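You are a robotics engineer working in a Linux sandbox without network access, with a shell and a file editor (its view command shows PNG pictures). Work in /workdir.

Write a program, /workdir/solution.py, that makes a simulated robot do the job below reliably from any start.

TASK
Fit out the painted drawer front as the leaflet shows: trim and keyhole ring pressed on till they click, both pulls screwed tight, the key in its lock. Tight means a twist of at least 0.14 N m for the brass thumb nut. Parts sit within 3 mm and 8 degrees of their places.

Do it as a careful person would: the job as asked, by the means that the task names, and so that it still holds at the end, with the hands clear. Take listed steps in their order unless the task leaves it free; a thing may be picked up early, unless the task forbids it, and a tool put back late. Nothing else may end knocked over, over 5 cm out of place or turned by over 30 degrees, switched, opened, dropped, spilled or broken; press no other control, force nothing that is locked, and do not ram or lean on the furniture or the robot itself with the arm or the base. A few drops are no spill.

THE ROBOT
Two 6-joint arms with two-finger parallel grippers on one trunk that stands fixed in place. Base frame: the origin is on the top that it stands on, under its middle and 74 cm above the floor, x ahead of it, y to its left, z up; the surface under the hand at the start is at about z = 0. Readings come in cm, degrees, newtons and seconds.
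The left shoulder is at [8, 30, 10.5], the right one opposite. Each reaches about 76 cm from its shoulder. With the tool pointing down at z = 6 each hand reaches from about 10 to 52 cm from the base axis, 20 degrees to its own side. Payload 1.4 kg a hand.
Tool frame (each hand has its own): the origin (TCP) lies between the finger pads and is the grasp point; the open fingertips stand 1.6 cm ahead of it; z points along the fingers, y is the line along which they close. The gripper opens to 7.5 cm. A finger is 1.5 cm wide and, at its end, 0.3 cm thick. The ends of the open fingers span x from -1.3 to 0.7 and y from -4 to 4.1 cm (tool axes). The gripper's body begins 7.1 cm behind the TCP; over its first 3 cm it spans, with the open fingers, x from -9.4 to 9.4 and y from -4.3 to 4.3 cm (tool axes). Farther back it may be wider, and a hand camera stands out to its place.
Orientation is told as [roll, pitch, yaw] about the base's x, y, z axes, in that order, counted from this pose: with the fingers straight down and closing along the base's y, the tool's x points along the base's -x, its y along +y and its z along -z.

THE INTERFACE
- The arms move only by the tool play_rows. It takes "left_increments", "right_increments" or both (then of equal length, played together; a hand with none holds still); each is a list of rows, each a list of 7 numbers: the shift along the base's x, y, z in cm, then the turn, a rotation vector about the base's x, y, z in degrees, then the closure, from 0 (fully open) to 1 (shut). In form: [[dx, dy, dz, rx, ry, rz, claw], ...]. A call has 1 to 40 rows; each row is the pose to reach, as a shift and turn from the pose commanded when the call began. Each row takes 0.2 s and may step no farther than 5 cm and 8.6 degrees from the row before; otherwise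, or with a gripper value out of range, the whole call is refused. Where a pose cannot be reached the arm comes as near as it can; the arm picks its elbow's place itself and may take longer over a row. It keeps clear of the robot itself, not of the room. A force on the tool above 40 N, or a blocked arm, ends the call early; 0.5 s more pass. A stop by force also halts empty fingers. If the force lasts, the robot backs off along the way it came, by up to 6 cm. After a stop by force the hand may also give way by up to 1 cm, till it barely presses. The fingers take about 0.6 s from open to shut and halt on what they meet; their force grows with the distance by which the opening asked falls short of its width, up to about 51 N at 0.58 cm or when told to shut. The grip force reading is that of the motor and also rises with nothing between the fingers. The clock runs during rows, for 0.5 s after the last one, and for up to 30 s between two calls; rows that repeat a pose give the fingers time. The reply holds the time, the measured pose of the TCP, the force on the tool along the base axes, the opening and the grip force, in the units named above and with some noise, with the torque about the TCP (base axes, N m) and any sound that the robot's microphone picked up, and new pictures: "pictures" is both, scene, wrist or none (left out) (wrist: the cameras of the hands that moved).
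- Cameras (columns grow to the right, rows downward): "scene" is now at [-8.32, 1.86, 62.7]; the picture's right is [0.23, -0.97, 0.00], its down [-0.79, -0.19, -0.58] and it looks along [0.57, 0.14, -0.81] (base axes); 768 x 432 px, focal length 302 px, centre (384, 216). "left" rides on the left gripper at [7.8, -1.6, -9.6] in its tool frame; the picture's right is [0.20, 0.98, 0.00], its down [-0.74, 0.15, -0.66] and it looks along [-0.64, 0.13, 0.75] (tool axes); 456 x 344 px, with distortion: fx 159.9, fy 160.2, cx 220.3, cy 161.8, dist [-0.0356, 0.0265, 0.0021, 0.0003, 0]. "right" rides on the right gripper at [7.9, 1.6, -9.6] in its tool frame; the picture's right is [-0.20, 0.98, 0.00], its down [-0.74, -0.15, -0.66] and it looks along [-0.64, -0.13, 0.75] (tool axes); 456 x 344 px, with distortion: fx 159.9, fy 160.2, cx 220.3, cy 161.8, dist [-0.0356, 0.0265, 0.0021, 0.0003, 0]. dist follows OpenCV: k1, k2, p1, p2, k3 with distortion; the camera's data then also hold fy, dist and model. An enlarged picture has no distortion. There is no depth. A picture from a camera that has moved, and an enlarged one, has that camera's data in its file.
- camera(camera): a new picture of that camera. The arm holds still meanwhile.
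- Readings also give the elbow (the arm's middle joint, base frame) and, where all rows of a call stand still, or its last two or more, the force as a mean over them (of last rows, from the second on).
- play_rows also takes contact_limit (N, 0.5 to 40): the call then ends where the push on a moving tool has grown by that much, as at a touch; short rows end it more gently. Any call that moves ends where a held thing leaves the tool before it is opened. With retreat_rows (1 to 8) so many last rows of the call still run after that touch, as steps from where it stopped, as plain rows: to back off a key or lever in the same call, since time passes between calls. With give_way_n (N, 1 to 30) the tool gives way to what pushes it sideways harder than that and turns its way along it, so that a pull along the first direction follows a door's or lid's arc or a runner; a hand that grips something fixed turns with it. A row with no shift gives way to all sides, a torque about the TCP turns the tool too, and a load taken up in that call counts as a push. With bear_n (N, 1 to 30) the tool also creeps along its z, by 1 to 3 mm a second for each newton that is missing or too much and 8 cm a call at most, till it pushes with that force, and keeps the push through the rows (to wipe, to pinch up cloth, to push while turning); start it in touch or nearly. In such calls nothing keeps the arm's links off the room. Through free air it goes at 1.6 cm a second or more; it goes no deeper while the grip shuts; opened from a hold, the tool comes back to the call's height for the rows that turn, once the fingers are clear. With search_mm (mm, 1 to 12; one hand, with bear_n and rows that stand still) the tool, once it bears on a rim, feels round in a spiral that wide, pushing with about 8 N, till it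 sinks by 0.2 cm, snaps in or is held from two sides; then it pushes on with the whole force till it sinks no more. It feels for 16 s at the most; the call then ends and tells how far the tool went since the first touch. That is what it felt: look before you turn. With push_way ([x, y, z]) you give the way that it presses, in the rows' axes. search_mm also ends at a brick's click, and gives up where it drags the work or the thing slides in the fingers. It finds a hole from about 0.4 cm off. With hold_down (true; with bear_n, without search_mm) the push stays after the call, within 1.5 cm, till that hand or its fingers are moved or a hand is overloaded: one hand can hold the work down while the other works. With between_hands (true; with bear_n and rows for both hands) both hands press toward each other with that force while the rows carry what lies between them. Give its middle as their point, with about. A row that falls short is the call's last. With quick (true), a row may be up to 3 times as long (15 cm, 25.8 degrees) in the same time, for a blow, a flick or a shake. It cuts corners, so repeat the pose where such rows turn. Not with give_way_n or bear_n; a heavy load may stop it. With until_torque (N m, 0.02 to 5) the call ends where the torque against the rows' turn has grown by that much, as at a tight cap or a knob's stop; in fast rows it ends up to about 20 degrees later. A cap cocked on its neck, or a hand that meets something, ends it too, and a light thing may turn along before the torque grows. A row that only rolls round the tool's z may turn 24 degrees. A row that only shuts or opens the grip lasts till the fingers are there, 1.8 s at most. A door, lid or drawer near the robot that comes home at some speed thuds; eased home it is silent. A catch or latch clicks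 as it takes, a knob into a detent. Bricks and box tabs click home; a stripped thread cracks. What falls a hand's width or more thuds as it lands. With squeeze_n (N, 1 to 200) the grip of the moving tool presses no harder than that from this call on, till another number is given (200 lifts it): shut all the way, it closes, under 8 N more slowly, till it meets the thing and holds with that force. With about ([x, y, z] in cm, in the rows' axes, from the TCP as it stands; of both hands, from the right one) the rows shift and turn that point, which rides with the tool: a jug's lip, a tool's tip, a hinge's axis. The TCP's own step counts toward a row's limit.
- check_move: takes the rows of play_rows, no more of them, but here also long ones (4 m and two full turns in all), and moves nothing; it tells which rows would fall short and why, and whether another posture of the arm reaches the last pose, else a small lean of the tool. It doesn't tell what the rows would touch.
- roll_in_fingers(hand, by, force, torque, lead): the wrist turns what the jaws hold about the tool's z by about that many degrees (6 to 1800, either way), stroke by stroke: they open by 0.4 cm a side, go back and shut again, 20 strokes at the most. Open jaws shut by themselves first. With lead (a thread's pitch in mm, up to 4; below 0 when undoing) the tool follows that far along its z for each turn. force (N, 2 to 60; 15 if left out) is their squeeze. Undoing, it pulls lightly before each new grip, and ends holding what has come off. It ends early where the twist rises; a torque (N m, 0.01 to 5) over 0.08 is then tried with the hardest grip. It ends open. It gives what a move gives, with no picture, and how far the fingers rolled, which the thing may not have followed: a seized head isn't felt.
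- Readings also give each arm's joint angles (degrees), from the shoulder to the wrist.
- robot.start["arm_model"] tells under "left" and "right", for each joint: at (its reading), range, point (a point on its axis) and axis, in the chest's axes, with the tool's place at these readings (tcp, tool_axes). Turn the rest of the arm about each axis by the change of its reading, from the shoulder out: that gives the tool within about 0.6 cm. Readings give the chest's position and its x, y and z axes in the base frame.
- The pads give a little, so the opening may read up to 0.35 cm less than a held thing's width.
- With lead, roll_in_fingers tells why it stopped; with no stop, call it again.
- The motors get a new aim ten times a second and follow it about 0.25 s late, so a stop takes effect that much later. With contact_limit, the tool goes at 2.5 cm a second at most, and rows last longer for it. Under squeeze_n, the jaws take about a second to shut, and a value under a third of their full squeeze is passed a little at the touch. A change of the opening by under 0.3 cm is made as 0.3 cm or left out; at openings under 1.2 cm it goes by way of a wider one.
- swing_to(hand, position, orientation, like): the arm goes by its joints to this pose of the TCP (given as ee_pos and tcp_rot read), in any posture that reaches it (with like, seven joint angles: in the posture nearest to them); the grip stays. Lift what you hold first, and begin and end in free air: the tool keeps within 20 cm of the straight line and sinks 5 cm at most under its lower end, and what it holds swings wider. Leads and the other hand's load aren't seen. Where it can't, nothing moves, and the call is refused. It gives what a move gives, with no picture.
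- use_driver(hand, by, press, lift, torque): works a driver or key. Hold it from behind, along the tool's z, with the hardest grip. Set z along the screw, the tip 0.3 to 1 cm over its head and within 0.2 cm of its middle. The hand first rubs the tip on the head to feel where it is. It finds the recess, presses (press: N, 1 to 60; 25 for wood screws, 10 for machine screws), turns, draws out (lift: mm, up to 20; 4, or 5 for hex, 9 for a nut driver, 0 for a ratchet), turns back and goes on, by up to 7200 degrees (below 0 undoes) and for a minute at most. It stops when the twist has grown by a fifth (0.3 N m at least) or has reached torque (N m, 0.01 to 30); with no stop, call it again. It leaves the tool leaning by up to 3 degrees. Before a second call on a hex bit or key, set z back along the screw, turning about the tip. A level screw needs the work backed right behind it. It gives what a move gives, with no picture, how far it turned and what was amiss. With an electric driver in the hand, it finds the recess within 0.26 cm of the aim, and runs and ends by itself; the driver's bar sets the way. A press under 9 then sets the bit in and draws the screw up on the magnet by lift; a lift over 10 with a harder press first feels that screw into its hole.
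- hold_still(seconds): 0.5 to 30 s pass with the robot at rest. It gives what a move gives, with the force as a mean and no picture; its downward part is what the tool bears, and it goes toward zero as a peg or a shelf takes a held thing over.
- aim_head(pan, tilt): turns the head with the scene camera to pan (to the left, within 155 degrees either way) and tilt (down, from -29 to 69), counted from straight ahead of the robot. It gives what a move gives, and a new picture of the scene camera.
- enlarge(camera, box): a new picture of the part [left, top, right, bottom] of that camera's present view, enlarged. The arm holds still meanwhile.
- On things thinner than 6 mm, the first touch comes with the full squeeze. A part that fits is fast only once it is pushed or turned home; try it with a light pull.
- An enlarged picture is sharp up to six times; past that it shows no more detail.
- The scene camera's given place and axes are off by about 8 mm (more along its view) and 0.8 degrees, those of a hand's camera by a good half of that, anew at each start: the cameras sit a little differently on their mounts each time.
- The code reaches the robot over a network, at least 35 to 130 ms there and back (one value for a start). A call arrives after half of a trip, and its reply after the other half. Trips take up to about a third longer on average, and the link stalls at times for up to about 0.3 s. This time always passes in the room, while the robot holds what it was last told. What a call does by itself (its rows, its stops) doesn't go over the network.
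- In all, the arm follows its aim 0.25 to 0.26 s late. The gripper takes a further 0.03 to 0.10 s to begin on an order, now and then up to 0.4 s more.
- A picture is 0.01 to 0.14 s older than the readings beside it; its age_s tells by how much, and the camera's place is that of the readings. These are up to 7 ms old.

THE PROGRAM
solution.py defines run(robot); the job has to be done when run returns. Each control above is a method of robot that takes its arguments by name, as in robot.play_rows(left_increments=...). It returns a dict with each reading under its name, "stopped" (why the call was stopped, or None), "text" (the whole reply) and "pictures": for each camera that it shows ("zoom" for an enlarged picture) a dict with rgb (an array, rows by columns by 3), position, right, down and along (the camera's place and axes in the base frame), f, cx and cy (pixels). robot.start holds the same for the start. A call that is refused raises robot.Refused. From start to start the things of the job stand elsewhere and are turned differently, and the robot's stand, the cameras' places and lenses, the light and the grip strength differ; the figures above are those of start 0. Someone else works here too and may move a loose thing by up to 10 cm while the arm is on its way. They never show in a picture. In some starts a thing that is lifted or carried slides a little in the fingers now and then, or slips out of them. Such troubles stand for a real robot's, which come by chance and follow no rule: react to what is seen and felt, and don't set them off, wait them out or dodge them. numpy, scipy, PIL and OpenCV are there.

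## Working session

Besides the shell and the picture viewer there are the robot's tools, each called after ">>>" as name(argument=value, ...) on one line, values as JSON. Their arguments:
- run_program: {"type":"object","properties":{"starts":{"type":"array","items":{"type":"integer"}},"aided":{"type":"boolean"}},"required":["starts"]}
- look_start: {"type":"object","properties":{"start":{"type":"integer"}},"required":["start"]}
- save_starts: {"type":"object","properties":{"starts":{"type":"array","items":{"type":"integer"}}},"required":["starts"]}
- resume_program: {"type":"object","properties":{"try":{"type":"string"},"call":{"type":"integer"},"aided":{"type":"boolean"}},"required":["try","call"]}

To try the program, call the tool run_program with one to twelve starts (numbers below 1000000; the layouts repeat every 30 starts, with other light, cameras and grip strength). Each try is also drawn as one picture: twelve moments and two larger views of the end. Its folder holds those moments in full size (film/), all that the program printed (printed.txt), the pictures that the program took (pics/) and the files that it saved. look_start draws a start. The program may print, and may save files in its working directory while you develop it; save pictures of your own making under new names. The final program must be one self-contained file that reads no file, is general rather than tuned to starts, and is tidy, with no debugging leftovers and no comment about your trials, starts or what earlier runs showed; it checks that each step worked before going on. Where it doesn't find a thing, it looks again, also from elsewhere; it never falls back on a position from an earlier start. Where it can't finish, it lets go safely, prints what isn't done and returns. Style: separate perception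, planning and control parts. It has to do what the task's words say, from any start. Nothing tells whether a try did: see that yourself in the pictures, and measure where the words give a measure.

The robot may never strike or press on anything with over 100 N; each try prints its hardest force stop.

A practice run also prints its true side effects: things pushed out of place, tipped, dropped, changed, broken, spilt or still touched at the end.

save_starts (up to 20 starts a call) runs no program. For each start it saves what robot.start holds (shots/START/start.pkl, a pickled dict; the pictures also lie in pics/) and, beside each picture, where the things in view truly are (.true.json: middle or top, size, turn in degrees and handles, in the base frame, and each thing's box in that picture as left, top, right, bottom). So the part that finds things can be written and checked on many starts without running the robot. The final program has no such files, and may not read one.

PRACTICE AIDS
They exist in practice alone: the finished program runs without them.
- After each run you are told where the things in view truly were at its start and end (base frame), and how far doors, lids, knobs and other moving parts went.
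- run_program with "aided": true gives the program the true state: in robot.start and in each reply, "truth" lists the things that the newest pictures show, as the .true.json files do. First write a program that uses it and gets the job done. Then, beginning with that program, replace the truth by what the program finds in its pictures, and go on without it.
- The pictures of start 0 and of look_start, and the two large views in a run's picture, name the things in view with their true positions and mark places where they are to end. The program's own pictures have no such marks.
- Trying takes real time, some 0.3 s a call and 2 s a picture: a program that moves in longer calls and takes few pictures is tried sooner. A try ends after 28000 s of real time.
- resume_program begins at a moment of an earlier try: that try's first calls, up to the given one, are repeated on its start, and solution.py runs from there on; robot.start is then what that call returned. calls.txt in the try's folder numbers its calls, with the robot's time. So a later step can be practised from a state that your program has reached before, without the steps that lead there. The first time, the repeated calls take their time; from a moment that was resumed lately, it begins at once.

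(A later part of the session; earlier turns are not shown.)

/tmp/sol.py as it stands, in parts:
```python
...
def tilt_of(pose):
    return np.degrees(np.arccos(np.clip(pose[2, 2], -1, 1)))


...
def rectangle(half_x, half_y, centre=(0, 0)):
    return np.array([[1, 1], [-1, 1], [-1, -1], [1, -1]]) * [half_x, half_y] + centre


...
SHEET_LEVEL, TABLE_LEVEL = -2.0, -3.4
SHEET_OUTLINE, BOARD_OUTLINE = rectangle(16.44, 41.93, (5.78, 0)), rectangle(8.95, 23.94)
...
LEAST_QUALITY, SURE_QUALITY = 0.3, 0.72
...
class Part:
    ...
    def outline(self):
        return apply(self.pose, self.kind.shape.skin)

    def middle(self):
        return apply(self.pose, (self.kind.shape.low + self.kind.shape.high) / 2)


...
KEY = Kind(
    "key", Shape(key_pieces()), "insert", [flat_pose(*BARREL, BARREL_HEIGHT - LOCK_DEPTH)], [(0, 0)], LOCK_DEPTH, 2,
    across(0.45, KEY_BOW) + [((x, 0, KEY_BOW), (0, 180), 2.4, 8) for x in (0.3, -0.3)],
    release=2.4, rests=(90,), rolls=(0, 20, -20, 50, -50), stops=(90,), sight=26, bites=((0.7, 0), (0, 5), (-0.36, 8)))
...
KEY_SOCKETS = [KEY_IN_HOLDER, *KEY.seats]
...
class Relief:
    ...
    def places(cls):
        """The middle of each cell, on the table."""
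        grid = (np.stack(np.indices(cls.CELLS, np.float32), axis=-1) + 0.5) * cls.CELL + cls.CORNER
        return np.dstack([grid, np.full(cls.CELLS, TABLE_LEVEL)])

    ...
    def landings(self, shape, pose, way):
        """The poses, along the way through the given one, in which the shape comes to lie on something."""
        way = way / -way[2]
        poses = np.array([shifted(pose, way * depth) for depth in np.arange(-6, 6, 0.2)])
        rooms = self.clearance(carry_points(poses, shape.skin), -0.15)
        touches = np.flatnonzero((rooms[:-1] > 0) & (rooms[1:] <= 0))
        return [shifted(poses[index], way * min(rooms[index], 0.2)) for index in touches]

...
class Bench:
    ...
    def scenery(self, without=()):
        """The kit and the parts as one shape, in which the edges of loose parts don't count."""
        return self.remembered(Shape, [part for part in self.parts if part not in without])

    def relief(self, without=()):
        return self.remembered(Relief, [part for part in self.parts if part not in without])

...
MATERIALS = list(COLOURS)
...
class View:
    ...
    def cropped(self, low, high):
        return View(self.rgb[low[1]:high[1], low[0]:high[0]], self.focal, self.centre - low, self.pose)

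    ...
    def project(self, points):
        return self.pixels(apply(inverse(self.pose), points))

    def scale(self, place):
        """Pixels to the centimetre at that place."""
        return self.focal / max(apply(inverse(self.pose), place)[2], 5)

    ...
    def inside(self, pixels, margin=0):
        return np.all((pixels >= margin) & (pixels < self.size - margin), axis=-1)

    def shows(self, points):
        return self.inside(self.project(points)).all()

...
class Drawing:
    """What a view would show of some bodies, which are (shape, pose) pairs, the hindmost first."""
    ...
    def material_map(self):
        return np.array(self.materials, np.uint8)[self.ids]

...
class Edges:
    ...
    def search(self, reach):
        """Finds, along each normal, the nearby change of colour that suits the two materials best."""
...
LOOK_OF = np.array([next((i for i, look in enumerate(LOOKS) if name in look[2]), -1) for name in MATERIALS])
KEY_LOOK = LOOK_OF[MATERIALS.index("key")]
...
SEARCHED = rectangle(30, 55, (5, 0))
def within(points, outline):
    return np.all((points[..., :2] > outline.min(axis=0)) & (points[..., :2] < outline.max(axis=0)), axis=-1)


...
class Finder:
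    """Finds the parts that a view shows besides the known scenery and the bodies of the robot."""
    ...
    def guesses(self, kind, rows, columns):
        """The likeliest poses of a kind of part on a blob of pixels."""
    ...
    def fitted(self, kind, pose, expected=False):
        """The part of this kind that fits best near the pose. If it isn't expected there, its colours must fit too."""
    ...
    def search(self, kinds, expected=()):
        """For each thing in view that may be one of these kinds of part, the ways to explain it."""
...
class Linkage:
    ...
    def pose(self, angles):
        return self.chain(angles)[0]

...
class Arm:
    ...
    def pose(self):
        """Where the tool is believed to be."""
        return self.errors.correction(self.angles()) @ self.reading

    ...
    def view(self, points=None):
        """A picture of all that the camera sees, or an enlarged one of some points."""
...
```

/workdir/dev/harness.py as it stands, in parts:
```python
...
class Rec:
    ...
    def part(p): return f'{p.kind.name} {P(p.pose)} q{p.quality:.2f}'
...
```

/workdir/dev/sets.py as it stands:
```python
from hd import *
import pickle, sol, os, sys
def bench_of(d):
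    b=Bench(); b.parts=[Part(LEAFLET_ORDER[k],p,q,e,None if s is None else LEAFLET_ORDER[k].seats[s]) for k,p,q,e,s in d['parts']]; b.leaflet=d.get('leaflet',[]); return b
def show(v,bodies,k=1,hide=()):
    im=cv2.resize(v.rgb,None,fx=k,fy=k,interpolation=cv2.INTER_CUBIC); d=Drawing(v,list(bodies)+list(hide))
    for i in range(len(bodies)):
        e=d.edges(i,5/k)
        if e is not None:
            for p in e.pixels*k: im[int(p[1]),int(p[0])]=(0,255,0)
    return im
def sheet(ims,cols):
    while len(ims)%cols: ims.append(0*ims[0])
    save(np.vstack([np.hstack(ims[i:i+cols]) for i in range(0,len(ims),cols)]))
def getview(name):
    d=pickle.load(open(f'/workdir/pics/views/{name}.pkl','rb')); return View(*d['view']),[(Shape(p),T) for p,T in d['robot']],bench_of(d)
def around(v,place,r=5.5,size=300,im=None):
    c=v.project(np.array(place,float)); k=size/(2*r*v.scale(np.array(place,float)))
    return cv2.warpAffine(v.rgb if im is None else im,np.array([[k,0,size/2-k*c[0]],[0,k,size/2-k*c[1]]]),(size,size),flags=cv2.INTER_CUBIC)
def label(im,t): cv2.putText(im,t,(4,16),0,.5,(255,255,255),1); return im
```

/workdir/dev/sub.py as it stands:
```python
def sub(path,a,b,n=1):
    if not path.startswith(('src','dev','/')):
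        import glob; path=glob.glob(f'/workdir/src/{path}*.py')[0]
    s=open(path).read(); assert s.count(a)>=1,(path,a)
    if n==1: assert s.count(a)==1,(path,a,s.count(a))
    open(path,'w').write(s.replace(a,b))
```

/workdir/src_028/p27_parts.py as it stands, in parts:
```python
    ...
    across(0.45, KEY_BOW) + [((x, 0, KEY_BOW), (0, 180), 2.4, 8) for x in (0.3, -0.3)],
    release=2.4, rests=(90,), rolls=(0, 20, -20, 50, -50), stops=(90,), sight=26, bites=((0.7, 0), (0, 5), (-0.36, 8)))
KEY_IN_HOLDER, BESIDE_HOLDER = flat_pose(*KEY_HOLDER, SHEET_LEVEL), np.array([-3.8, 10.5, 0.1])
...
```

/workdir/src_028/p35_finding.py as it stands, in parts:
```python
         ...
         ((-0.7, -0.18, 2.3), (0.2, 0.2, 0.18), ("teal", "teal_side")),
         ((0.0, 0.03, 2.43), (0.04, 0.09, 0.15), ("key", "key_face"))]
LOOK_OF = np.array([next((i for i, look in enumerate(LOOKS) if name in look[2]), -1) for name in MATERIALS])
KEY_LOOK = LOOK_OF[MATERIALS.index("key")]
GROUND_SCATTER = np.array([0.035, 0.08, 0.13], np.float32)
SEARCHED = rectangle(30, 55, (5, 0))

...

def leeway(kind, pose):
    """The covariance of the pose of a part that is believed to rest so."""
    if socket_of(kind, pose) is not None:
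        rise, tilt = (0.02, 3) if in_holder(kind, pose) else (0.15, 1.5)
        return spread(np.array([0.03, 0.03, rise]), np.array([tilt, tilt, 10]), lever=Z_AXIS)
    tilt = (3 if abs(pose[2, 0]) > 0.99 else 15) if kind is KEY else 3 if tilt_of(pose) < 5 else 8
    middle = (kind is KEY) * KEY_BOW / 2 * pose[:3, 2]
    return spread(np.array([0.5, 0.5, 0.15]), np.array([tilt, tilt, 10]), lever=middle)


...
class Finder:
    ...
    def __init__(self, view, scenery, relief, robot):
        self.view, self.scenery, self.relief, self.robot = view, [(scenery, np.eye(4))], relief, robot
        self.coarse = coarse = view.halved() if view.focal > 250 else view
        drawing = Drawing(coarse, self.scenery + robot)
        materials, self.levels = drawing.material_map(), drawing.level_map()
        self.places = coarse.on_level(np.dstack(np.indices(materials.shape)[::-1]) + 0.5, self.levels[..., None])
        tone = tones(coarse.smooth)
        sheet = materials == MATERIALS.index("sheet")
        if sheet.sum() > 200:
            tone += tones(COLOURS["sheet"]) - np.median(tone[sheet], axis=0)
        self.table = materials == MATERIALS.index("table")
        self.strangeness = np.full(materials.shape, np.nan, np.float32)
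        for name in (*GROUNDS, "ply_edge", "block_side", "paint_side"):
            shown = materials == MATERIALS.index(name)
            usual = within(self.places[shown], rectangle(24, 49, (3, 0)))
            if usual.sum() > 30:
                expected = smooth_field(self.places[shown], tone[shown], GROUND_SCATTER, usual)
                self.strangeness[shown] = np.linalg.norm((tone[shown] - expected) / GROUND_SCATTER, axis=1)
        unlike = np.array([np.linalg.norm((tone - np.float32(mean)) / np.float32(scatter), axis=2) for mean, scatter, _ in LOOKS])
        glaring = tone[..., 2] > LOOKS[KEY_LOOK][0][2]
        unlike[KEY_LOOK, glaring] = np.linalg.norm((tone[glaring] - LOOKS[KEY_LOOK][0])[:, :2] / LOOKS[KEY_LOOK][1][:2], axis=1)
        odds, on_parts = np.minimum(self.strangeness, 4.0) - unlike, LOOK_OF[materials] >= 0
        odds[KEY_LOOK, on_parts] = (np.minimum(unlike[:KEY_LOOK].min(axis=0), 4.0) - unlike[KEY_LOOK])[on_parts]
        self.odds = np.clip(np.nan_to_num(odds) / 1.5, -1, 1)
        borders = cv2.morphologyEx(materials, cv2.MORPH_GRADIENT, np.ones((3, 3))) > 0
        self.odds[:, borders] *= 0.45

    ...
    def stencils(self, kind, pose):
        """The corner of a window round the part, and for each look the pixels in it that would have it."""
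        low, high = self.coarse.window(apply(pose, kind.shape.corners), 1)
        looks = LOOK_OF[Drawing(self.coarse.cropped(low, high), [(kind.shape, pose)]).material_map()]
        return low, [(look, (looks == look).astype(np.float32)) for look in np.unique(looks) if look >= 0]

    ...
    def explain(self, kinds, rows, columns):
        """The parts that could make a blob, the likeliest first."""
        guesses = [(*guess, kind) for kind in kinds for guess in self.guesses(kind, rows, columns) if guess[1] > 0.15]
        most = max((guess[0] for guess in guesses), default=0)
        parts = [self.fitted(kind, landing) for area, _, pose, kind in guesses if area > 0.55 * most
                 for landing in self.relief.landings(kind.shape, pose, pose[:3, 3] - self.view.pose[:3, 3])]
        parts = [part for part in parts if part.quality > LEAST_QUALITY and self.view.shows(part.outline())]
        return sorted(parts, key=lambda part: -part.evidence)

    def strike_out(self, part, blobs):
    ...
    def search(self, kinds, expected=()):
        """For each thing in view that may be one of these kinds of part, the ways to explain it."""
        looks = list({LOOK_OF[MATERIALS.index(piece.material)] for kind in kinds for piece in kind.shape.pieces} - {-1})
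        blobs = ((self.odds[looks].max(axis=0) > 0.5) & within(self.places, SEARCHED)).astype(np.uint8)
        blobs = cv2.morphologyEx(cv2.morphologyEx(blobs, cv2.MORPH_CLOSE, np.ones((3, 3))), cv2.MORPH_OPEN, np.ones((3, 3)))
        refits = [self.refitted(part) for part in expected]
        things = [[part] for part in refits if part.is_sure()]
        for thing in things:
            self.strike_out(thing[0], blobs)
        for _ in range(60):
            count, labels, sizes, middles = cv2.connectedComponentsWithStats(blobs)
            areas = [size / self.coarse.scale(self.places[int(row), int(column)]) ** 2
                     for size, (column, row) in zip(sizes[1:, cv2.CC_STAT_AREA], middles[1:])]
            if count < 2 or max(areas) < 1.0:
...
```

```bash
cd /workdir/dev && cat > e.py <<'E'
from sub import sub
sub('p35','''KEY_LOOK = LOOK_OF[MATERIALS.index("key")]
''','''KEY_LOOK = LOOK_OF[MATERIALS.index("key")]
SAY_OF = np.array([{"key_face": 0.3, "key_rim": 0.5}.get(name, 1) for name in MATERIALS], np.float32)
''')
sub('p35','("key", "key_face"))]','MIRRORING)]')
sub('p35','SEARCHED = rectangle(30, 55, (5, 0))','SEARCHED = rectangle(28, 52, (6, 0))')
sub('p35','''        looks = LOOK_OF[Drawing(self.coarse.cropped(low, high), [(kind.shape, pose)]).material_map()]
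        return low, [(look, (looks == look).astype(np.float32)) for look in np.unique(looks) if look >= 0]''',
'''        materials = Drawing(self.coarse.cropped(low, high), [(kind.shape, pose)]).material_map()
        looks = LOOK_OF[materials]
        return low, [(look, (looks == look) * SAY_OF[materials]) for look in np.unique(looks) if look >= 0]''')
sub('p35','''        blobs = cv2.morphologyEx(cv2.morphologyEx(blobs, cv2.MORPH_CLOSE, np.ones((3, 3))), cv2.MORPH_OPEN, np.ones((3, 3)))
''','''        blobs = cv2.morphologyEx(blobs, cv2.MORPH_CLOSE, np.ones((3, 3)))
        if KEY not in kinds:
            blobs = cv2.morphologyEx(blobs, cv2.MORPH_OPEN, np.ones((3, 3)))
''')
sub('p35','''        parts = [part for part in parts if part.quality > LEAST_QUALITY and self.view.shows(part.outline())]
''','''        parts = [part for part in parts
                 if part.quality > LEAST_QUALITY and self.view.shows(part.outline()) and within(part.middle(), SEARCHED)]
''')
sub('p27','rests=(90,), rolls=(0, 20, -20, 50, -50)','rests=(90, 70), rolls=(0, 25, -25, 55, -55, 90)')
E
python3 e.py; cat > keytest3.py <<'E'
from sets import *
import time
T={'41':(1580,(16.2,-30)),'42':(1762,(14,-19)),'43':(1199,(2,-2)),'45':(1372,(12.4,-5.9)),'46':(1883,(2,-2)),'49':(1289,(2,-2)),'62':(1577,(18.3,-25.7)),'66':(1267,(10.3,-5.6))}
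names=sorted((os.path.basename(f)[:-4] for f in glob.glob('../pics/views/028_*.pkl')),key=lambda n:(n[:6],int(n[7:])))
names=[n for n in names if n[4:6] in T and int(n[7:])>=T[n[4:6]][0]]
names+=sorted((os.path.basename(f)[:-4] for f in glob.glob('../pics/views/027_3[1-6]*.pkl')),key=lambda n:(n[:6],int(n[7:])))
if len(sys.argv)>1: names=names[int(sys.argv[1])::2]
for n in names:
    v,r,b=getview(n); b.parts=[p for p in b.parts if p.kind is not KEY]; b.refuted=[]
    t=time.time(); f=Finder(v,b.scenery(),b.relief(),r)
    th=f.search([KEY],[p for p in (Part(KEY,s) for s in KEY_SOCKETS) if v.shows(p.outline())])
    s=''
    if n[:3]=='028':
        pl=np.r_[T[n[4:6]][1],0.]; s='in%.0f'%v.scale(pl) if v.inside(v.project(pl)) else 'out'
    print(n[1:],'f%.0f'%v.focal,s,'%.0fs'%(time.time()-t),*['%s t%.0f r%.0f q%.2f'%(p.middle().round(1),tilt_of(p.pose),np.degrees(np.arcsin(p.pose[2,1])),p.quality) for p in (x[0] for x in th) if p.quality>.3],flush=True)
E
(timeout 560 python3 keytest3.py 0 > /tmp/k0.txt 2>&1 &) ; sleep 3; timeout 560 python3 keytest3.py 1 > /tmp/k1.txt 2>&1; sleep 10; sort /tmp/k0.txt /tmp/k1.txt | grep -v "out [0-9]*s$"
```

```text
27_31@100 f320  3s
27_31@55 f320  4s [ 22.9 -46.4  -2.4] t101 r63 q0.30 [ 30.5 -25.5   0.8] t58 r-42 q0.44
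27_31@63 f867  6s [-17.1  49.2  -2.3] t68 r67 q0.42 [ 23.6 -47.1  -3.2] t91 r-0 q0.33
27_31@69 f320  3s [ 22.6 -47.2  -2.4] t104 r-52 q0.37
27_31@75 f320  3s [ 22.7 -46.6  -2.4] t101 r-56 q0.42 [ 31.4 -24.7   1.2] t77 r65 q0.46
27_31@81 f320  2s [ 23.6 -47.2  -3.2] t90 r0 q0.60
27_31@88 f320  0s
27_31@94 f320  3s
27_32@115 f320  2s [ 3.2 -3.9  0.3] t89 r1 q0.46 [0.4 0.  1.7] t1 r0 q0.34
27_32@120 f948  4s
27_32@56 f320  5s [-18.6  12.5  -2.6] t78 r-35 q0.40 [ 7.  -2.2  0.2] t91 r1 q0.38 [ 0.5 -0.   1.9] t2 r0 q0.35
27_32@60 f648  2s [ 6.9 -2.3  0.2] t90 r-0 q0.65
27_32@80 f745  3s [ 4.9 -6.9  0.4] t89 r5 q0.79
27_32@95 f320  5s [ 3.7 -4.5  0.6] t89 r-0 q0.58 [0.4 0.  1.8] t1 r-0 q0.45
27_32@99 f729  2s
27_33@55 f320  2s [ 4.2 -1.2  0.2] t90 r-1 q0.58 [ 0.4 -0.   1.7] t0 r0 q0.31
27_35@104 f320  2s [ 29.9 -14.2   2. ] t61 r-55 q0.45 [ 20.2 -38.5   0.9] t2 r-1 q0.52
27_35@110 f320  1s [ 20.2 -38.6   0.9] t3 r2 q0.70
27_35@113 f901  0s
27_35@117 f320  1s [ 25.2 -48.2  -2.3] t68 r44 q0.33 [ 20.2 -38.6   0.9] t4 r2 q0.49
27_35@125 f320  2s [ 20.2 -38.6   0.9] t4 r3 q0.53
27_35@131 f320  0s [ 20.2 -38.6   0.9] t3 r2 q0.50
27_35@137 f320  2s [ 20.2 -38.6   0.9] t3 r2 q0.68
27_35@145 f320  2s [ 20.3 -38.6   0.9] t3 r2 q0.61
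27_35@151 f320  2s [ 20.3 -38.6   0.9] t2 r0 q0.44
27_35@158 f320  5s [ 20.3 -38.6   0.9] t2 r1 q0.40
27_35@165 f320  0s
27_35@171 f320  1s [0.3 0.  1.5] t1 r-0 q0.34
27_35@177 f320  2s
27_35@184 f320  0s
27_35@190 f320  0s
27_35@196 f320  3s [-20.3  -5.1  -2.3] t69 r53 q0.35 [0.4 0.  1.6] t0 r-0 q0.31
27_35@202 f320  2s [ 20.2 -38.5   0.9] t3 r1 q0.62
27_35@226 f320  4s [ 29.3 -14.6   1.3] t74 r-58 q0.31
27_35@234 f929  2s
27_35@240 f320  3s [ 32.5 -13.8   0.7] t58 r53 q0.48
27_35@84 f320  2s [ 20.2 -38.6   0.9] t3 r3 q0.54
27_35@92 f929  1s [ 20.2 -38.6   0.9] t3 r2 q0.55
27_35@98 f320  2s [ 20.2 -38.6   0.9] t3 r2 q0.66
27_36@139 f320  2s [ 30.5 -23.4   1.1] t67 r-57 q0.48
27_36@147 f945  8s [ 5.5 37.   0.2] t90 r90 q0.38
27_36@153 f320  5s [ 32.  -23.8   0. ] t75 r-52 q0.36
27_36@156 f693  1s
27_36@160 f320  3s [ 17.5 -20.7  -0.9] t74 r70 q0.43
27_36@168 f320  3s [ 30.2 -23.4   0.3] t73 r-59 q0.45
27_36@172 f938  2s
27_36@201 f935  6s
27_36@204 f921  4s
28_41@1580 f320 in18 4s [ 30.6 -26.7   1.6] t57 r-40 q0.31
28_41@1583 f809 in50 1s
28_41@1587 f320 in20 3s [ 0.4 -0.   1.7] t1 r-1 q0.41
28_41@1595 f320 in15 2s
28_41@1603 f807 in11 4s [-19.3  33.7  -2.2] t93 r84 q0.40
28_41@1609 f320 in14 2s
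28_41@1615 f320 in17 3s
28_42@1762 f320 in16 4s
28_42@1768 f784 in10 3s [0.4 0.  1.7] t0 r-0 q0.35
28_42@1774 f320 in25 2s
28_42@1780 f320 in18 3s
28_42@1786 f320 in11 2s [ 0.4 -0.   1.6] t1 r0 q0.31
28_43@1199 f320 in15 3s [ 2.2 -2.5  1.4] t74 r40 q0.53 [0.4 0.  1.8] t1 r0 q0.33
28_43@1203 f949 in50 3s
28_43@1207 f320 in17 3s [ 2.3 -2.4  1. ] t94 r-64 q0.60 [0.4 0.  1.7] t1 r-1 q0.37
28_43@1215 f320 in14 4s [ 2.3 -2.4  1.1] t90 r-60 q0.62 [0.4 0.  1.7] t1 r-1 q0.33
28_43@1223 f320 in13 3s [ 2.1 -2.2  1.2] t88 r-65 q0.51 [0.4 0.  1.6] t1 r-1 q0.54
28_43@1226 f952 in47 3s
28_43@1230 f320 in16 3s [ 1.9 -2.1  1.9] t76 r-63 q0.37 [0.3 0.  1.6] t2 r-1 q0.47
28_43@1238 f320 in14 3s [ 2.1 -2.1  1.2] t87 r-64 q0.43 [0.4 0.  1.7] t1 r-0 q0.53
28_43@1241 f757 in41 3s [ 1.9 -1.9  1.3] t84 r79 q0.55 [ 0.3 -0.   1.4] t3 r-1 q0.30
28_43@1245 f320 in18 4s [ 2.  -2.   1.3] t82 r-64 q0.58 [0.4 0.  1.7] t0 r-0 q0.44
28_43@1249 f752 in37 3s [ 2.2 -2.5  1.7] t88 r-63 q0.56
28_43@1257 f320 in14 3s [ 1.5 -2.4  2. ] t70 r-43 q0.42 [0.4 0.  1.8] t1 r-0 q0.42
28_45@1372 f320 in12 4s [ 0.4 -0.   1.6] t1 r-1 q0.33
28_45@1380 f1022 in13 4s
28_45@1386 f320 in10 2s [ 0.4 -0.   1.7] t1 r0 q0.42
28_45@1392 f320 in20 1s
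28_45@1404 f320 in9 1s [ 0.4 -0.   1.7] t1 r1 q0.37
28_45@1410 f320 in20 3s
28_46@1883 f320 in15 4s [0.2 1.7 2.2] t80 r58 q0.54 [0.3 0.  1.7] t2 r-1 q0.40
28_46@1889 f779 in11 7s [0.5 2.4 2. ] t92 r-63 q0.37
28_46@1895 f320 in12 3s [ 0.3 -0.   1.6] t1 r-1 q0.43
28_46@1902 f320 in16 3s [0.3 2.6 2. ] t66 r66 q0.38
28_46@1908 f320 in14 6s [0.5 2.2 1.7] t93 r-40 q0.30 [0.4 0.  1.6] t1 r-0 q0.32
28_46@1915 f320 out 2s [0.4 2.3 1.9] t69 r-57 q0.42
28_49@1289 f320 in14 4s [ 0.3 -2.3  2. ] t68 r68 q0.54
28_49@1294 f947 in49 2s
28_49@1298 f320 in17 6s [ 0.4 -0.   1.6] t0 r0 q0.47
28_49@1307 f320 in13 4s [0.3 0.  1.7] t2 r-1 q0.36
28_49@1315 f955 in13 7s [-1.6 33.9 -0.9] t70 r70 q0.46 [ 0.2 -1.9  2. ] t90 r55 q0.31 [ 2.6 39.2 -0.4] t66 r66 q0.49 [-4.3 30.7 -0.7] t80 r79 q0.35
28_62@1577 f320 in14 3s [ 18.2 -25.6  -1.8] t91 r0 q0.46
28_62@1583 f826 in11 7s [ 0.4 -0.   1.6] t1 r0 q0.31
28_62@1589 f320 in15 3s [ 18.4 -25.7  -1.8] t91 r-0 q0.39
28_62@1595 f320 in17 2s
28_62@1601 f320 in23 1s
28_62@1607 f320 in11 2s
28_66@1267 f320 in14 4s
28_66@1275 f1013 in13 4s
28_66@1281 f320 in14 4s
28_66@1287 f320 in12 2s
28_66@1300 f320 in13 4s
28_66@1306 f320 in12 3s
28_66@1313 f320 in12 1s
```

```bash
cd /workdir/dev && cat > t.py <<'E'
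from sets import *
import sol
ims=[]
for name,place in (('028_45@1372',(12.4,-5.9,-2)),('028_45@1392',(12.4,-5.9,-2)),('028_66@1267',(10.3,-5.6,-2)),('028_41@1580',(16.2,-30,-2)),('028_42@1774',(14,-19,-2))):
    v,robot,b=getview(name); b.parts=[p for p in b.parts if p.kind is not KEY]
    f=Finder(v,b.scenery(),b.relief(),robot)
    oe=f.explain; shown=[]
    def ex(kinds,rows,cols):
        pl=f.places[rows,cols].mean(axis=0)
        if np.linalg.norm(pl[:2]-place[:2])>4: return []
        g=sorted(f.guesses(KEY,rows,cols),key=lambda g:-g[0])[:4]
        print(name,'blob',np.round(pl,1),len(rows))
        for a,r,p in g:
            L=f.relief.landings(KEY.shape,p,p[:3,3]-v.pose[:3,3])
            F=[f.fitted(KEY,l) for l in L]
            print('   %.1f %.2f t%.0f r%.0f'%(a,r,tilt_of(p),np.degrees(np.arcsin(p[2,1]))),[(x.middle().round(1).tolist(),round(float(x.quality),2),round(float(f.fitted(KEY,l,True).quality),2)) for x,l in zip(F,L)])
            if not shown: shown.append(1); ims.append(around(v,place,5,330,show(v,[(KEY.shape,p)]))); ims.append(around(v,place,5,330,show(v,[(KEY.shape,F[-1].pose)])))
        return []
    f.explain=ex
    f.search([KEY])
sheet(ims,4)
E
python3 t.py
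```

```text
028_45@1372 blob [12.6 -5.3 -2. ] 84
   0.9 0.27 t70 r23 [([11.7, -5.8, -0.9], 0.04, 0.48)]
   0.8 0.26 t70 r50 [([11.8, -6.1, -1.0], 0.08, 0.5)]
   0.7 0.19 t90 r25 [([12.2, -5.9, -1.3], 0.04, 0.64)]
   0.7 0.18 t90 r55 [([11.8, -6.0, -0.9], 0.05, 0.49)]
028_45@1392 blob [12.4 -4.5 -2. ] 390
   0.7 0.26 t70 r-50 [([11.8, -6.1, -0.9], 0.19, 0.34)]
   0.6 0.13 t90 r25 [([12.4, -5.9, -1.3], 0.09, 0.74)]
   0.6 0.13 t90 r0 [([12.6, -5.8, -1.8], 0.0, 0.74)]
   0.4 0.16 t70 r-50 [([11.9, -6.1, -0.9], 0.14, 0.31)]
028_66@1267 blob [11.  -3.9 -2. ] 86
   1.0 0.22 t70 r23 [([7.8, -5.3, 1.5], 0.0, 0.41)]
   1.0 0.22 t90 r-25 [([7.7, -5.8, 1.8], 0.0, 0.5)]
   1.0 0.25 t70 r-23 [([8.2, -5.6, 1.0], 0.0, 0.5)]
   1.0 0.21 t90 r0 [([7.9, -5.7, 1.6], 0.02, 0.38)]
028_41@1580 blob [ 16.8 -30.9  -2. ] 101
   0.4 0.12 t70 r50 [([16.0, -30.1, -0.9], 0.05, 0.47)]
   0.4 0.10 t90 r55 [([15.9, -30.2, -0.9], 0.0, 0.5)]
   0.3 0.07 t90 r90 [([15.9, -30.3, -0.8], 0.0, 0.57)]
   0.2 0.08 t70 r-50 [([16.1, -30.2, -0.9], 0.0, 0.66)]
028_42@1774 blob [ 13.6 -18.7  -2. ] 552
   1.3 0.49 t90 r-55 [([13.3, -18.6, -1.0], 0.2, 0.44)]
   1.2 0.45 t90 r-25 [([13.3, -18.7, -1.3], 0.16, 0.57)]
   1.1 0.42 t90 r25 [([13.3, -18.6, -1.3], 0.17, 0.47)]
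   1.1 0.42 t90 r0 [([14.0, -18.9, -1.8], 0.17, 0.66)]
```

View /workdir/pics/o.png

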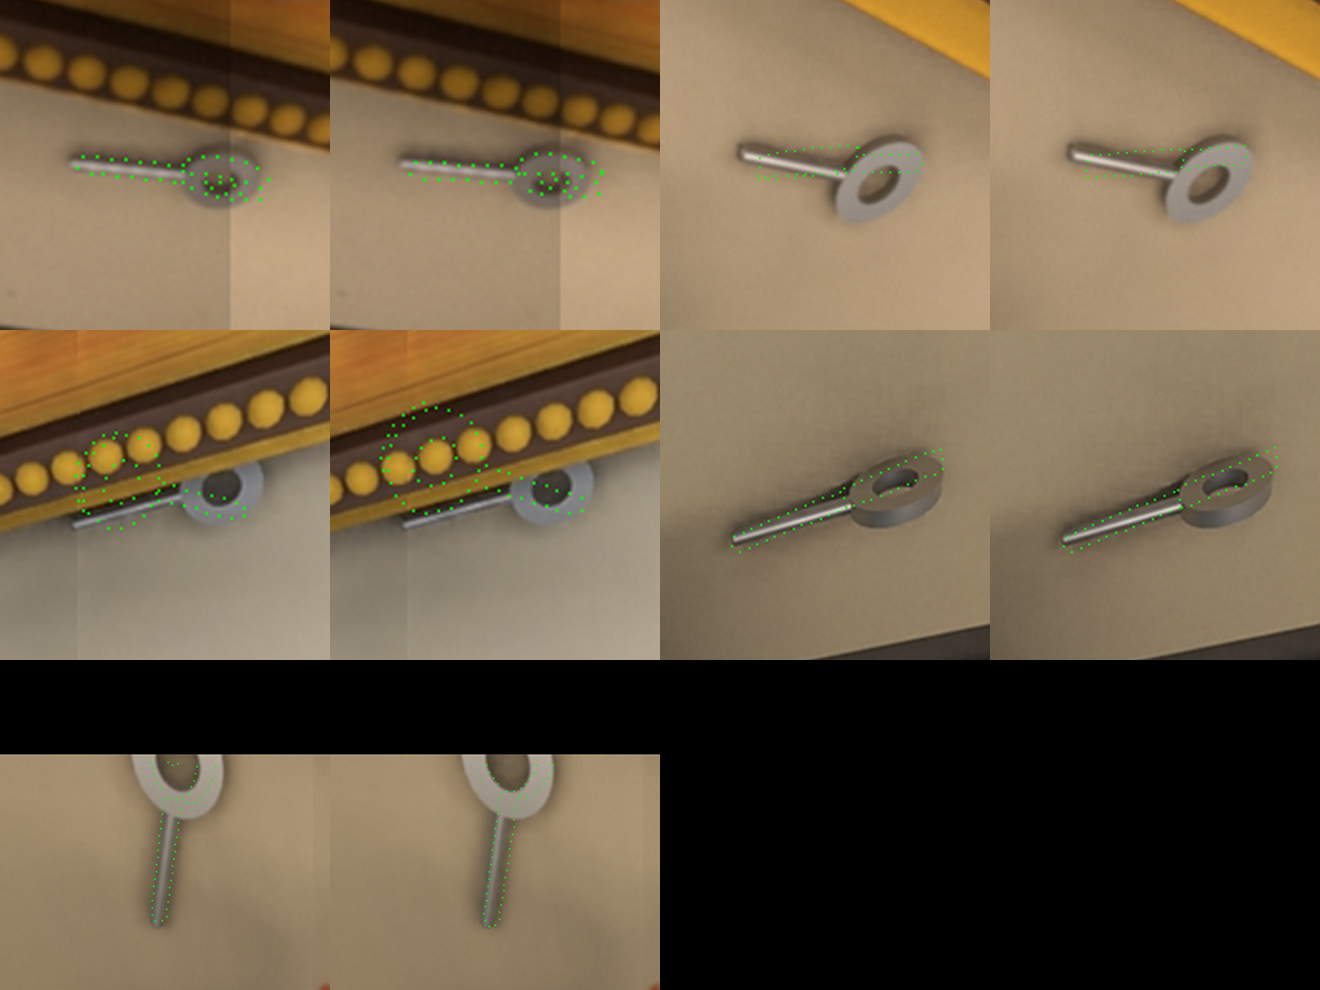

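```bash
cd /workdir/dev && cat > e.py <<'E'
from sub import sub
sub('p35','''        blobs = cv2.morphologyEx(blobs, cv2.MORPH_CLOSE, np.ones((3, 3)))
        if KEY not in kinds:
            blobs = cv2.morphologyEx(blobs, cv2.MORPH_OPEN, np.ones((3, 3)))
''','''        blobs = cv2.morphologyEx(cv2.morphologyEx(blobs, cv2.MORPH_CLOSE, np.ones((3, 3))), cv2.MORPH_OPEN, np.ones((3, 3)))
''')
sub('p35','''        odds, on_parts = np.minimum(self.strangeness, 4.0) - unlike, LOOK_OF[materials] >= 0
        odds[KEY_LOOK, on_parts] = (np.minimum(unlike[:KEY_LOOK].min(axis=0), 4.0) - unlike[KEY_LOOK])[on_parts]
        self.odds = np.clip(np.nan_to_num(odds) / 1.5, -1, 1)
''','''        odds = np.nan_to_num(np.minimum(self.strangeness, 4.0) - unlike)
        on_parts = np.minimum(unlike[:KEY_LOOK].min(axis=0), 4.0) - unlike[KEY_LOOK]
        odds[KEY_LOOK] = np.where(LOOK_OF[materials] >= 0, on_parts, cv2.dilate(odds[KEY_LOOK], np.ones((3, 3))))
        self.odds = np.clip(odds / 1.5, -1, 1)
''')
sub('p35','''                 if part.quality > LEAST_QUALITY and self.view.shows(part.outline()) and within(part.middle(), SEARCHED)]
''','''                 if part.quality > LEAST_QUALITY and self.view.shows(part.outline()) and could_lie(part.kind, part.pose)]
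''')
sub('p35','''def leeway(kind, pose):''','''def could_lie(kind, pose):
    """Only on and at the board is there anything that would hold the key up."""
    lies_flat = abs(pose[2, 0]) > 0.97 and pose[2, 3] < SHEET_LEVEL + 1
    return within(pose[:3, 3], SEARCHED) and (kind is not KEY or lies_flat or within(pose[:3, 3], BOARD_OUTLINE * [1.3, 1.1]))


def leeway(kind, pose):''')
sub('p35','''        guesses = [(*guess, kind) for kind in kinds for guess in self.guesses(kind, rows, columns) if guess[1] > 0.15]
''','''        guesses = [(*guess, kind) for kind in kinds for guess in self.guesses(kind, rows, columns)
                   if guess[1] > 0.15 and could_lie(kind, guess[2])]
''')
E
python3 e.py; grep -n "^BOARD_OUTLINE\|^SHEET_LEVEL\|TABLE_LEVEL =\|^KEY_BOW\|BARREL_HEIGHT =\|BARREL," ../src/p25*.py
(timeout 560 python3 keytest3.py 0 > /tmp/k0.txt 2>&1 &) ; sleep 3; timeout 560 python3 keytest3.py 1 > /tmp/k1.txt 2>&1; sleep 10; sort /tmp/k0.txt /tmp/k1.txt | grep -v "out [0-9]*s$" | sed 's/\[ *0\.[34] *-\?0\. *1\.[0-9]\] t[0-9] r-\?[0-9]/LOCK/; s/\[ 20\.[23] -38\.[56]   0\.9\] t[0-9] r-\?[0-9]/HOLDER/' | grep -v "^27.*s$" | grep -v "^27.*s HOLDER q....$"
```

```text
8:SHEET_LEVEL, TABLE_LEVEL = -2.0, -3.4
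13:BARREL, BARREL_HEIGHT, LOCK_DEPTH = (0.4, 0.0), 0.8, 2.0
24:KEY_BOW, KEY_HOLDER = 4.6, (20.3, -38.5)
27_31@55 f320  2s [ 23.6 -47.2  -3.1] t91 r-1 q0.79
27_31@63 f867  3s [ 23.6 -47.1  -3.2] t91 r-0 q0.82
27_31@69 f320  2s [ 23.6 -47.2  -3.1] t91 r-1 q0.78
27_31@75 f320  2s [ 23.6 -47.1  -3.2] t91 r-0 q0.78
27_31@81 f320  2s [ 23.7 -47.2  -3.2] t90 r0 q0.92
27_32@115 f320  2s [ 3.2 -3.9  0.3] t89 r1 q0.83 LOCK q0.34
27_32@56 f320  3s [ 7.  -2.3  0.2] t91 r1 q0.86 [ 0.5 -0.   1.9] t2 r0 q0.35
27_32@60 f648  2s [ 6.9 -2.3  0.2] t90 r-0 q0.73
27_32@80 f745  3s [ 4.9 -6.9  0.4] t89 r5 q0.83
27_32@95 f320  4s [ 3.8 -4.3  0.3] t91 r0 q0.85 LOCK q0.45
27_33@55 f320  3s [ 4.2 -1.2  0.2] t90 r-1 q0.82 LOCK q0.31
27_35@171 f320  1s LOCK q0.34
27_35@196 f320  2s [-22.3  -7.3  -3. ] t90 r-0 q0.34 LOCK q0.31
28_41@1580 f320 in18 3s
28_41@1583 f809 in50 1s
28_41@1587 f320 in20 2s LOCK q0.41
28_41@1595 f320 in15 2s
28_41@1603 f807 in11 4s
28_41@1609 f320 in14 1s [ 16.7 -29.8  -1.7] t88 r-0 q0.31
28_41@1615 f320 in17 3s
28_42@1762 f320 in16 3s [ 14.  -18.9  -1.7] t90 r-0 q0.66
28_42@1768 f784 in10 2s [ 14.1 -18.9  -1.8] t90 r0 q0.50 LOCK q0.35
28_42@1774 f320 in25 1s
28_42@1780 f320 in18 2s [ 14.  -18.9  -1.8] t90 r-0 q0.59
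28_42@1786 f320 in11 2s [ 14.6 -17.9  -1.7] t90 r-0 q0.30 LOCK q0.31
28_43@1199 f320 in15 3s [ 2.2 -2.3  1.1] t91 r-62 q0.67 LOCK q0.33
28_43@1203 f949 in50 3s
28_43@1207 f320 in17 3s [ 2.3 -2.4  1. ] t95 r-64 q0.74 LOCK q0.37
28_43@1215 f320 in14 3s [ 2.3 -2.4  1.1] t90 r-60 q0.76 LOCK q0.33
28_43@1223 f320 in13 2s [ 1.7 -1.8  2. ] t63 r-54 q0.59 LOCK q0.54
28_43@1226 f952 in47 3s
28_43@1230 f320 in16 2s [ 2.4 -2.8  1.2] t89 r-62 q0.67 LOCK q0.47
28_43@1238 f320 in14 2s [ 2.2 -2.3  1.1] t94 r-62 q0.76 LOCK q0.53
28_43@1241 f757 in41 3s [ 1.9 -1.9  1.3] t82 r77 q0.57 LOCK q0.30
28_43@1245 f320 in18 2s [ 2.3 -2.4  1.1] t92 r-62 q0.76 LOCK q0.44
28_43@1249 f752 in37 2s [ 2.2 -2.5  1.7] t88 r-63 q0.74
28_43@1257 f320 in14 3s [ 2.1 -2.4  1.4] t73 r42 q0.56 LOCK q0.42
28_45@1372 f320 in12 4s [12.5 -5.8 -1.8] t90 r0 q0.59 LOCK q0.33
28_45@1380 f1022 in13 3s [12.6 -5.8 -1.8] t90 r-0 q0.61
28_45@1386 f320 in10 2s [12.5 -5.9 -1.8] t91 r0 q0.43 LOCK q0.42
28_45@1392 f320 in20 1s [12.6 -5.8 -1.8] t90 r-1 q0.44
28_45@1404 f320 in9 1s LOCK q0.37
28_45@1410 f320 in20 2s [12.7 -5.2 -1.9] t98 r7 q0.48
28_46@1883 f320 in15 4s [0.4 1.6 1.6] t69 r56 q0.42 LOCK q0.40
28_46@1889 f779 in11 4s [0.4 2.4 2. ] t68 r51 q0.47
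28_46@1895 f320 in12 3s LOCK q0.43
28_46@1902 f320 in16 3s [0.3 2.6 2. ] t66 r66 q0.55
28_46@1908 f320 in14 3s [-0.5  2.2  2.4] t70 r69 q0.38 LOCK q0.32
28_46@1915 f320 out 3s [-0.2  1.9  2.3] t72 r72 q0.61
28_49@1289 f320 in14 3s [ 0.3 -2.3  2. ] t69 r69 q0.61
28_49@1294 f947 in49 2s
28_49@1298 f320 in17 4s LOCK q0.47
28_49@1307 f320 in13 3s [ 0.3 -2.5  2. ] t71 r71 q0.41 LOCK q0.36
28_49@1315 f955 in13 5s [-0.  -2.5  2.4] t74 r74 q0.45
28_62@1577 f320 in14 1s [ 18.3 -25.7  -1.8] t91 r-0 q0.75
28_62@1583 f826 in11 4s [ 18.3 -25.6  -1.8] t90 r0 q0.87 LOCK q0.31
28_62@1589 f320 in15 1s [ 18.4 -25.7  -1.8] t91 r-0 q0.74
28_62@1595 f320 in17 2s [ 18.4 -25.6  -1.8] t90 r-0 q0.76
28_62@1601 f320 in23 1s [ 18.3 -25.4  -1.8] t90 r-1 q0.73
28_62@1607 f320 in11 1s [ 18.3 -25.6  -1.8] t91 r1 q0.70
28_66@1267 f320 in14 3s [10.2 -5.6 -1.7] t90 r-0 q0.38
28_66@1275 f1013 in13 4s
28_66@1281 f320 in14 2s
28_66@1287 f320 in12 1s
28_66@1300 f320 in13 2s [10.1 -5.6 -1.8] t90 r0 q0.42
28_66@1306 f320 in12 3s
28_66@1313 f320 in12 1s
```

```bash
cd /workdir/dev && cat > t.py <<'E'
from sets import *
import sol
ims=[]
for name,place in [('028_41@%d'%c,(16.5,-29.8,-2)) for c in (1580,1587,1595,1609,1615)]+[('028_66@%d'%c,(10.2,-5.6,-2)) for c in (1267,1287,1300)]:
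    v,robot,b=getview(name); b.parts=[p for p in b.parts if p.kind is not KEY]
    f=Finder(v,b.scenery(),b.relief(),robot)
    shown=[]
    def ex(kinds,rows,cols):
        pl=f.places[rows,cols].mean(axis=0)
        if np.linalg.norm(pl[:2]-place[:2])>4: return []
        g=sorted([x for x in f.guesses(KEY,rows,cols) if could_lie(KEY,x[2])],key=lambda g:-g[0])[:2]
        print(name,'blob',np.round(pl,1),len(rows))
        for a,r,p in g:
            L=f.relief.landings(KEY.shape,p,p[:3,3]-v.pose[:3,3])
            F=[f.fitted(KEY,l) for l in L]
            print('   %.1f %.2f t%.0f r%.0f'%(a,r,tilt_of(p),np.degrees(np.arcsin(p[2,1]))),[(x.middle().round(1).tolist(),round(float(x.quality),2),round(float(f.fitted(KEY,l,True).quality),2)) for x,l in zip(F,L)])
            if not shown: shown.append(F[-1].pose)
        return []
    f.explain=ex
    o=np.dstack([(f.odds[KEY_LOOK]*127+128).astype('u1')]*3)
    f.search([KEY])
    ims.append(around(v,place,5,300,show(v,[(KEY.shape,p) for p in shown]))); ims.append(around(f.coarse,place,5,300,o))
sheet(ims,4)
E
python3 t.py
```

```text
028_41@1580 blob [ 16.8 -30.9  -2. ] 189
   1.6 0.31 t90 r0 [([16.4, -29.7, -1.7], 0.07, 0.31)]
   1.2 0.23 t90 r0 [([16.9, -29.9, -1.8], 0.04, 0.35)]
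028_41@1580 blob [ 17.3 -27.6  -2. ] 110
   1.5 0.29 t90 r0 [([16.8, -29.9, -1.8], 0.12, 0.32)]
   1.0 0.19 t90 r0 [([16.9, -29.7, -1.7], 0.06, 0.37)]
028_41@1587 blob [ 16.2 -29.6  -2. ] 378
   1.6 0.37 t90 r0 [([16.0, -29.7, -1.7], 0.03, 0.23)]
   0.5 0.11 t90 r-0 [([15.7, -29.3, -1.7], 0.0, 0.21)]
028_41@1595 blob [ 16.9 -31.   -2. ] 146
   1.9 0.44 t90 r-0 [([16.5, -29.9, -1.8], 0.25, 0.35)]
   1.7 0.38 t90 r-0 [([16.8, -29.9, -1.8], 0.2, 0.33)]
028_41@1595 blob [ 17.7 -27.8  -2. ] 66
   2.2 0.51 t90 r-0 [([16.5, -29.9, -1.7], 0.23, 0.35)]
   1.9 0.43 t90 r0 [([16.7, -29.9, -1.7], 0.18, 0.32)]
028_41@1609 blob [ 17. -31.  -2.] 140
   1.9 0.47 t90 r-0 [([16.9, -29.8, -1.7], 0.26, 0.41)]
   1.7 0.41 t90 r0 [([16.7, -29.8, -1.8], 0.31, 0.41)]
028_41@1609 blob [ 18.2 -27.8  -2. ] 50
   2.0 0.50 t90 r-0 [([16.9, -29.8, -1.7], 0.26, 0.4)]
   2.0 0.49 t90 r-0 [([16.7, -29.8, -1.7], 0.31, 0.42)]
028_41@1615 blob [ 16.8 -30.8  -2. ] 158
   1.6 0.33 t90 r0 [([16.4, -29.7, -1.7], 0.1, 0.4)]
   1.1 0.23 t90 r0 [([16.8, -29.8, -1.8], 0.14, 0.4)]
028_41@1615 blob [ 16.9 -27.6  -2. ] 151
   1.5 0.29 t90 r0 [([16.4, -29.5, -1.7], 0.1, 0.41)]
   0.9 0.19 t90 r0 [([16.9, -29.5, -1.7], 0.06, 0.4)]
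028_66@1267 blob [11. -4. -2.] 139
   1.9 0.45 t90 r90 [([7.4, -5.7, 2.6], 0.12, 0.44)]
   1.9 0.38 t90 r25 [([7.6, -5.7, 1.7], 0.08, 0.39)]
028_66@1267 blob [ 9.8 -7.1 -1.3] 91
   2.3 0.48 t90 r90 [([7.4, -5.9, 2.4], 0.16, 0.49)]
   2.1 0.40 t90 r55 [([7.4, -5.7, 2.3], 0.07, 0.38)]
028_66@1300 blob [10.4 -5.1 -1.6] 250
   2.2 0.54 t90 r0 [([8.4, -10.2, 1.6], 0.08, 0.36), ([9.2, -8.9, 0.1], 0.33, 0.62), ([10.1, -5.6, -1.8], 0.42, 0.82)]
   2.2 0.56 t90 r25 [([8.9, -9.4, 0.8], 0.24, 0.48), ([9.2, -8.2, -0.0], 0.3, 0.48)]
```

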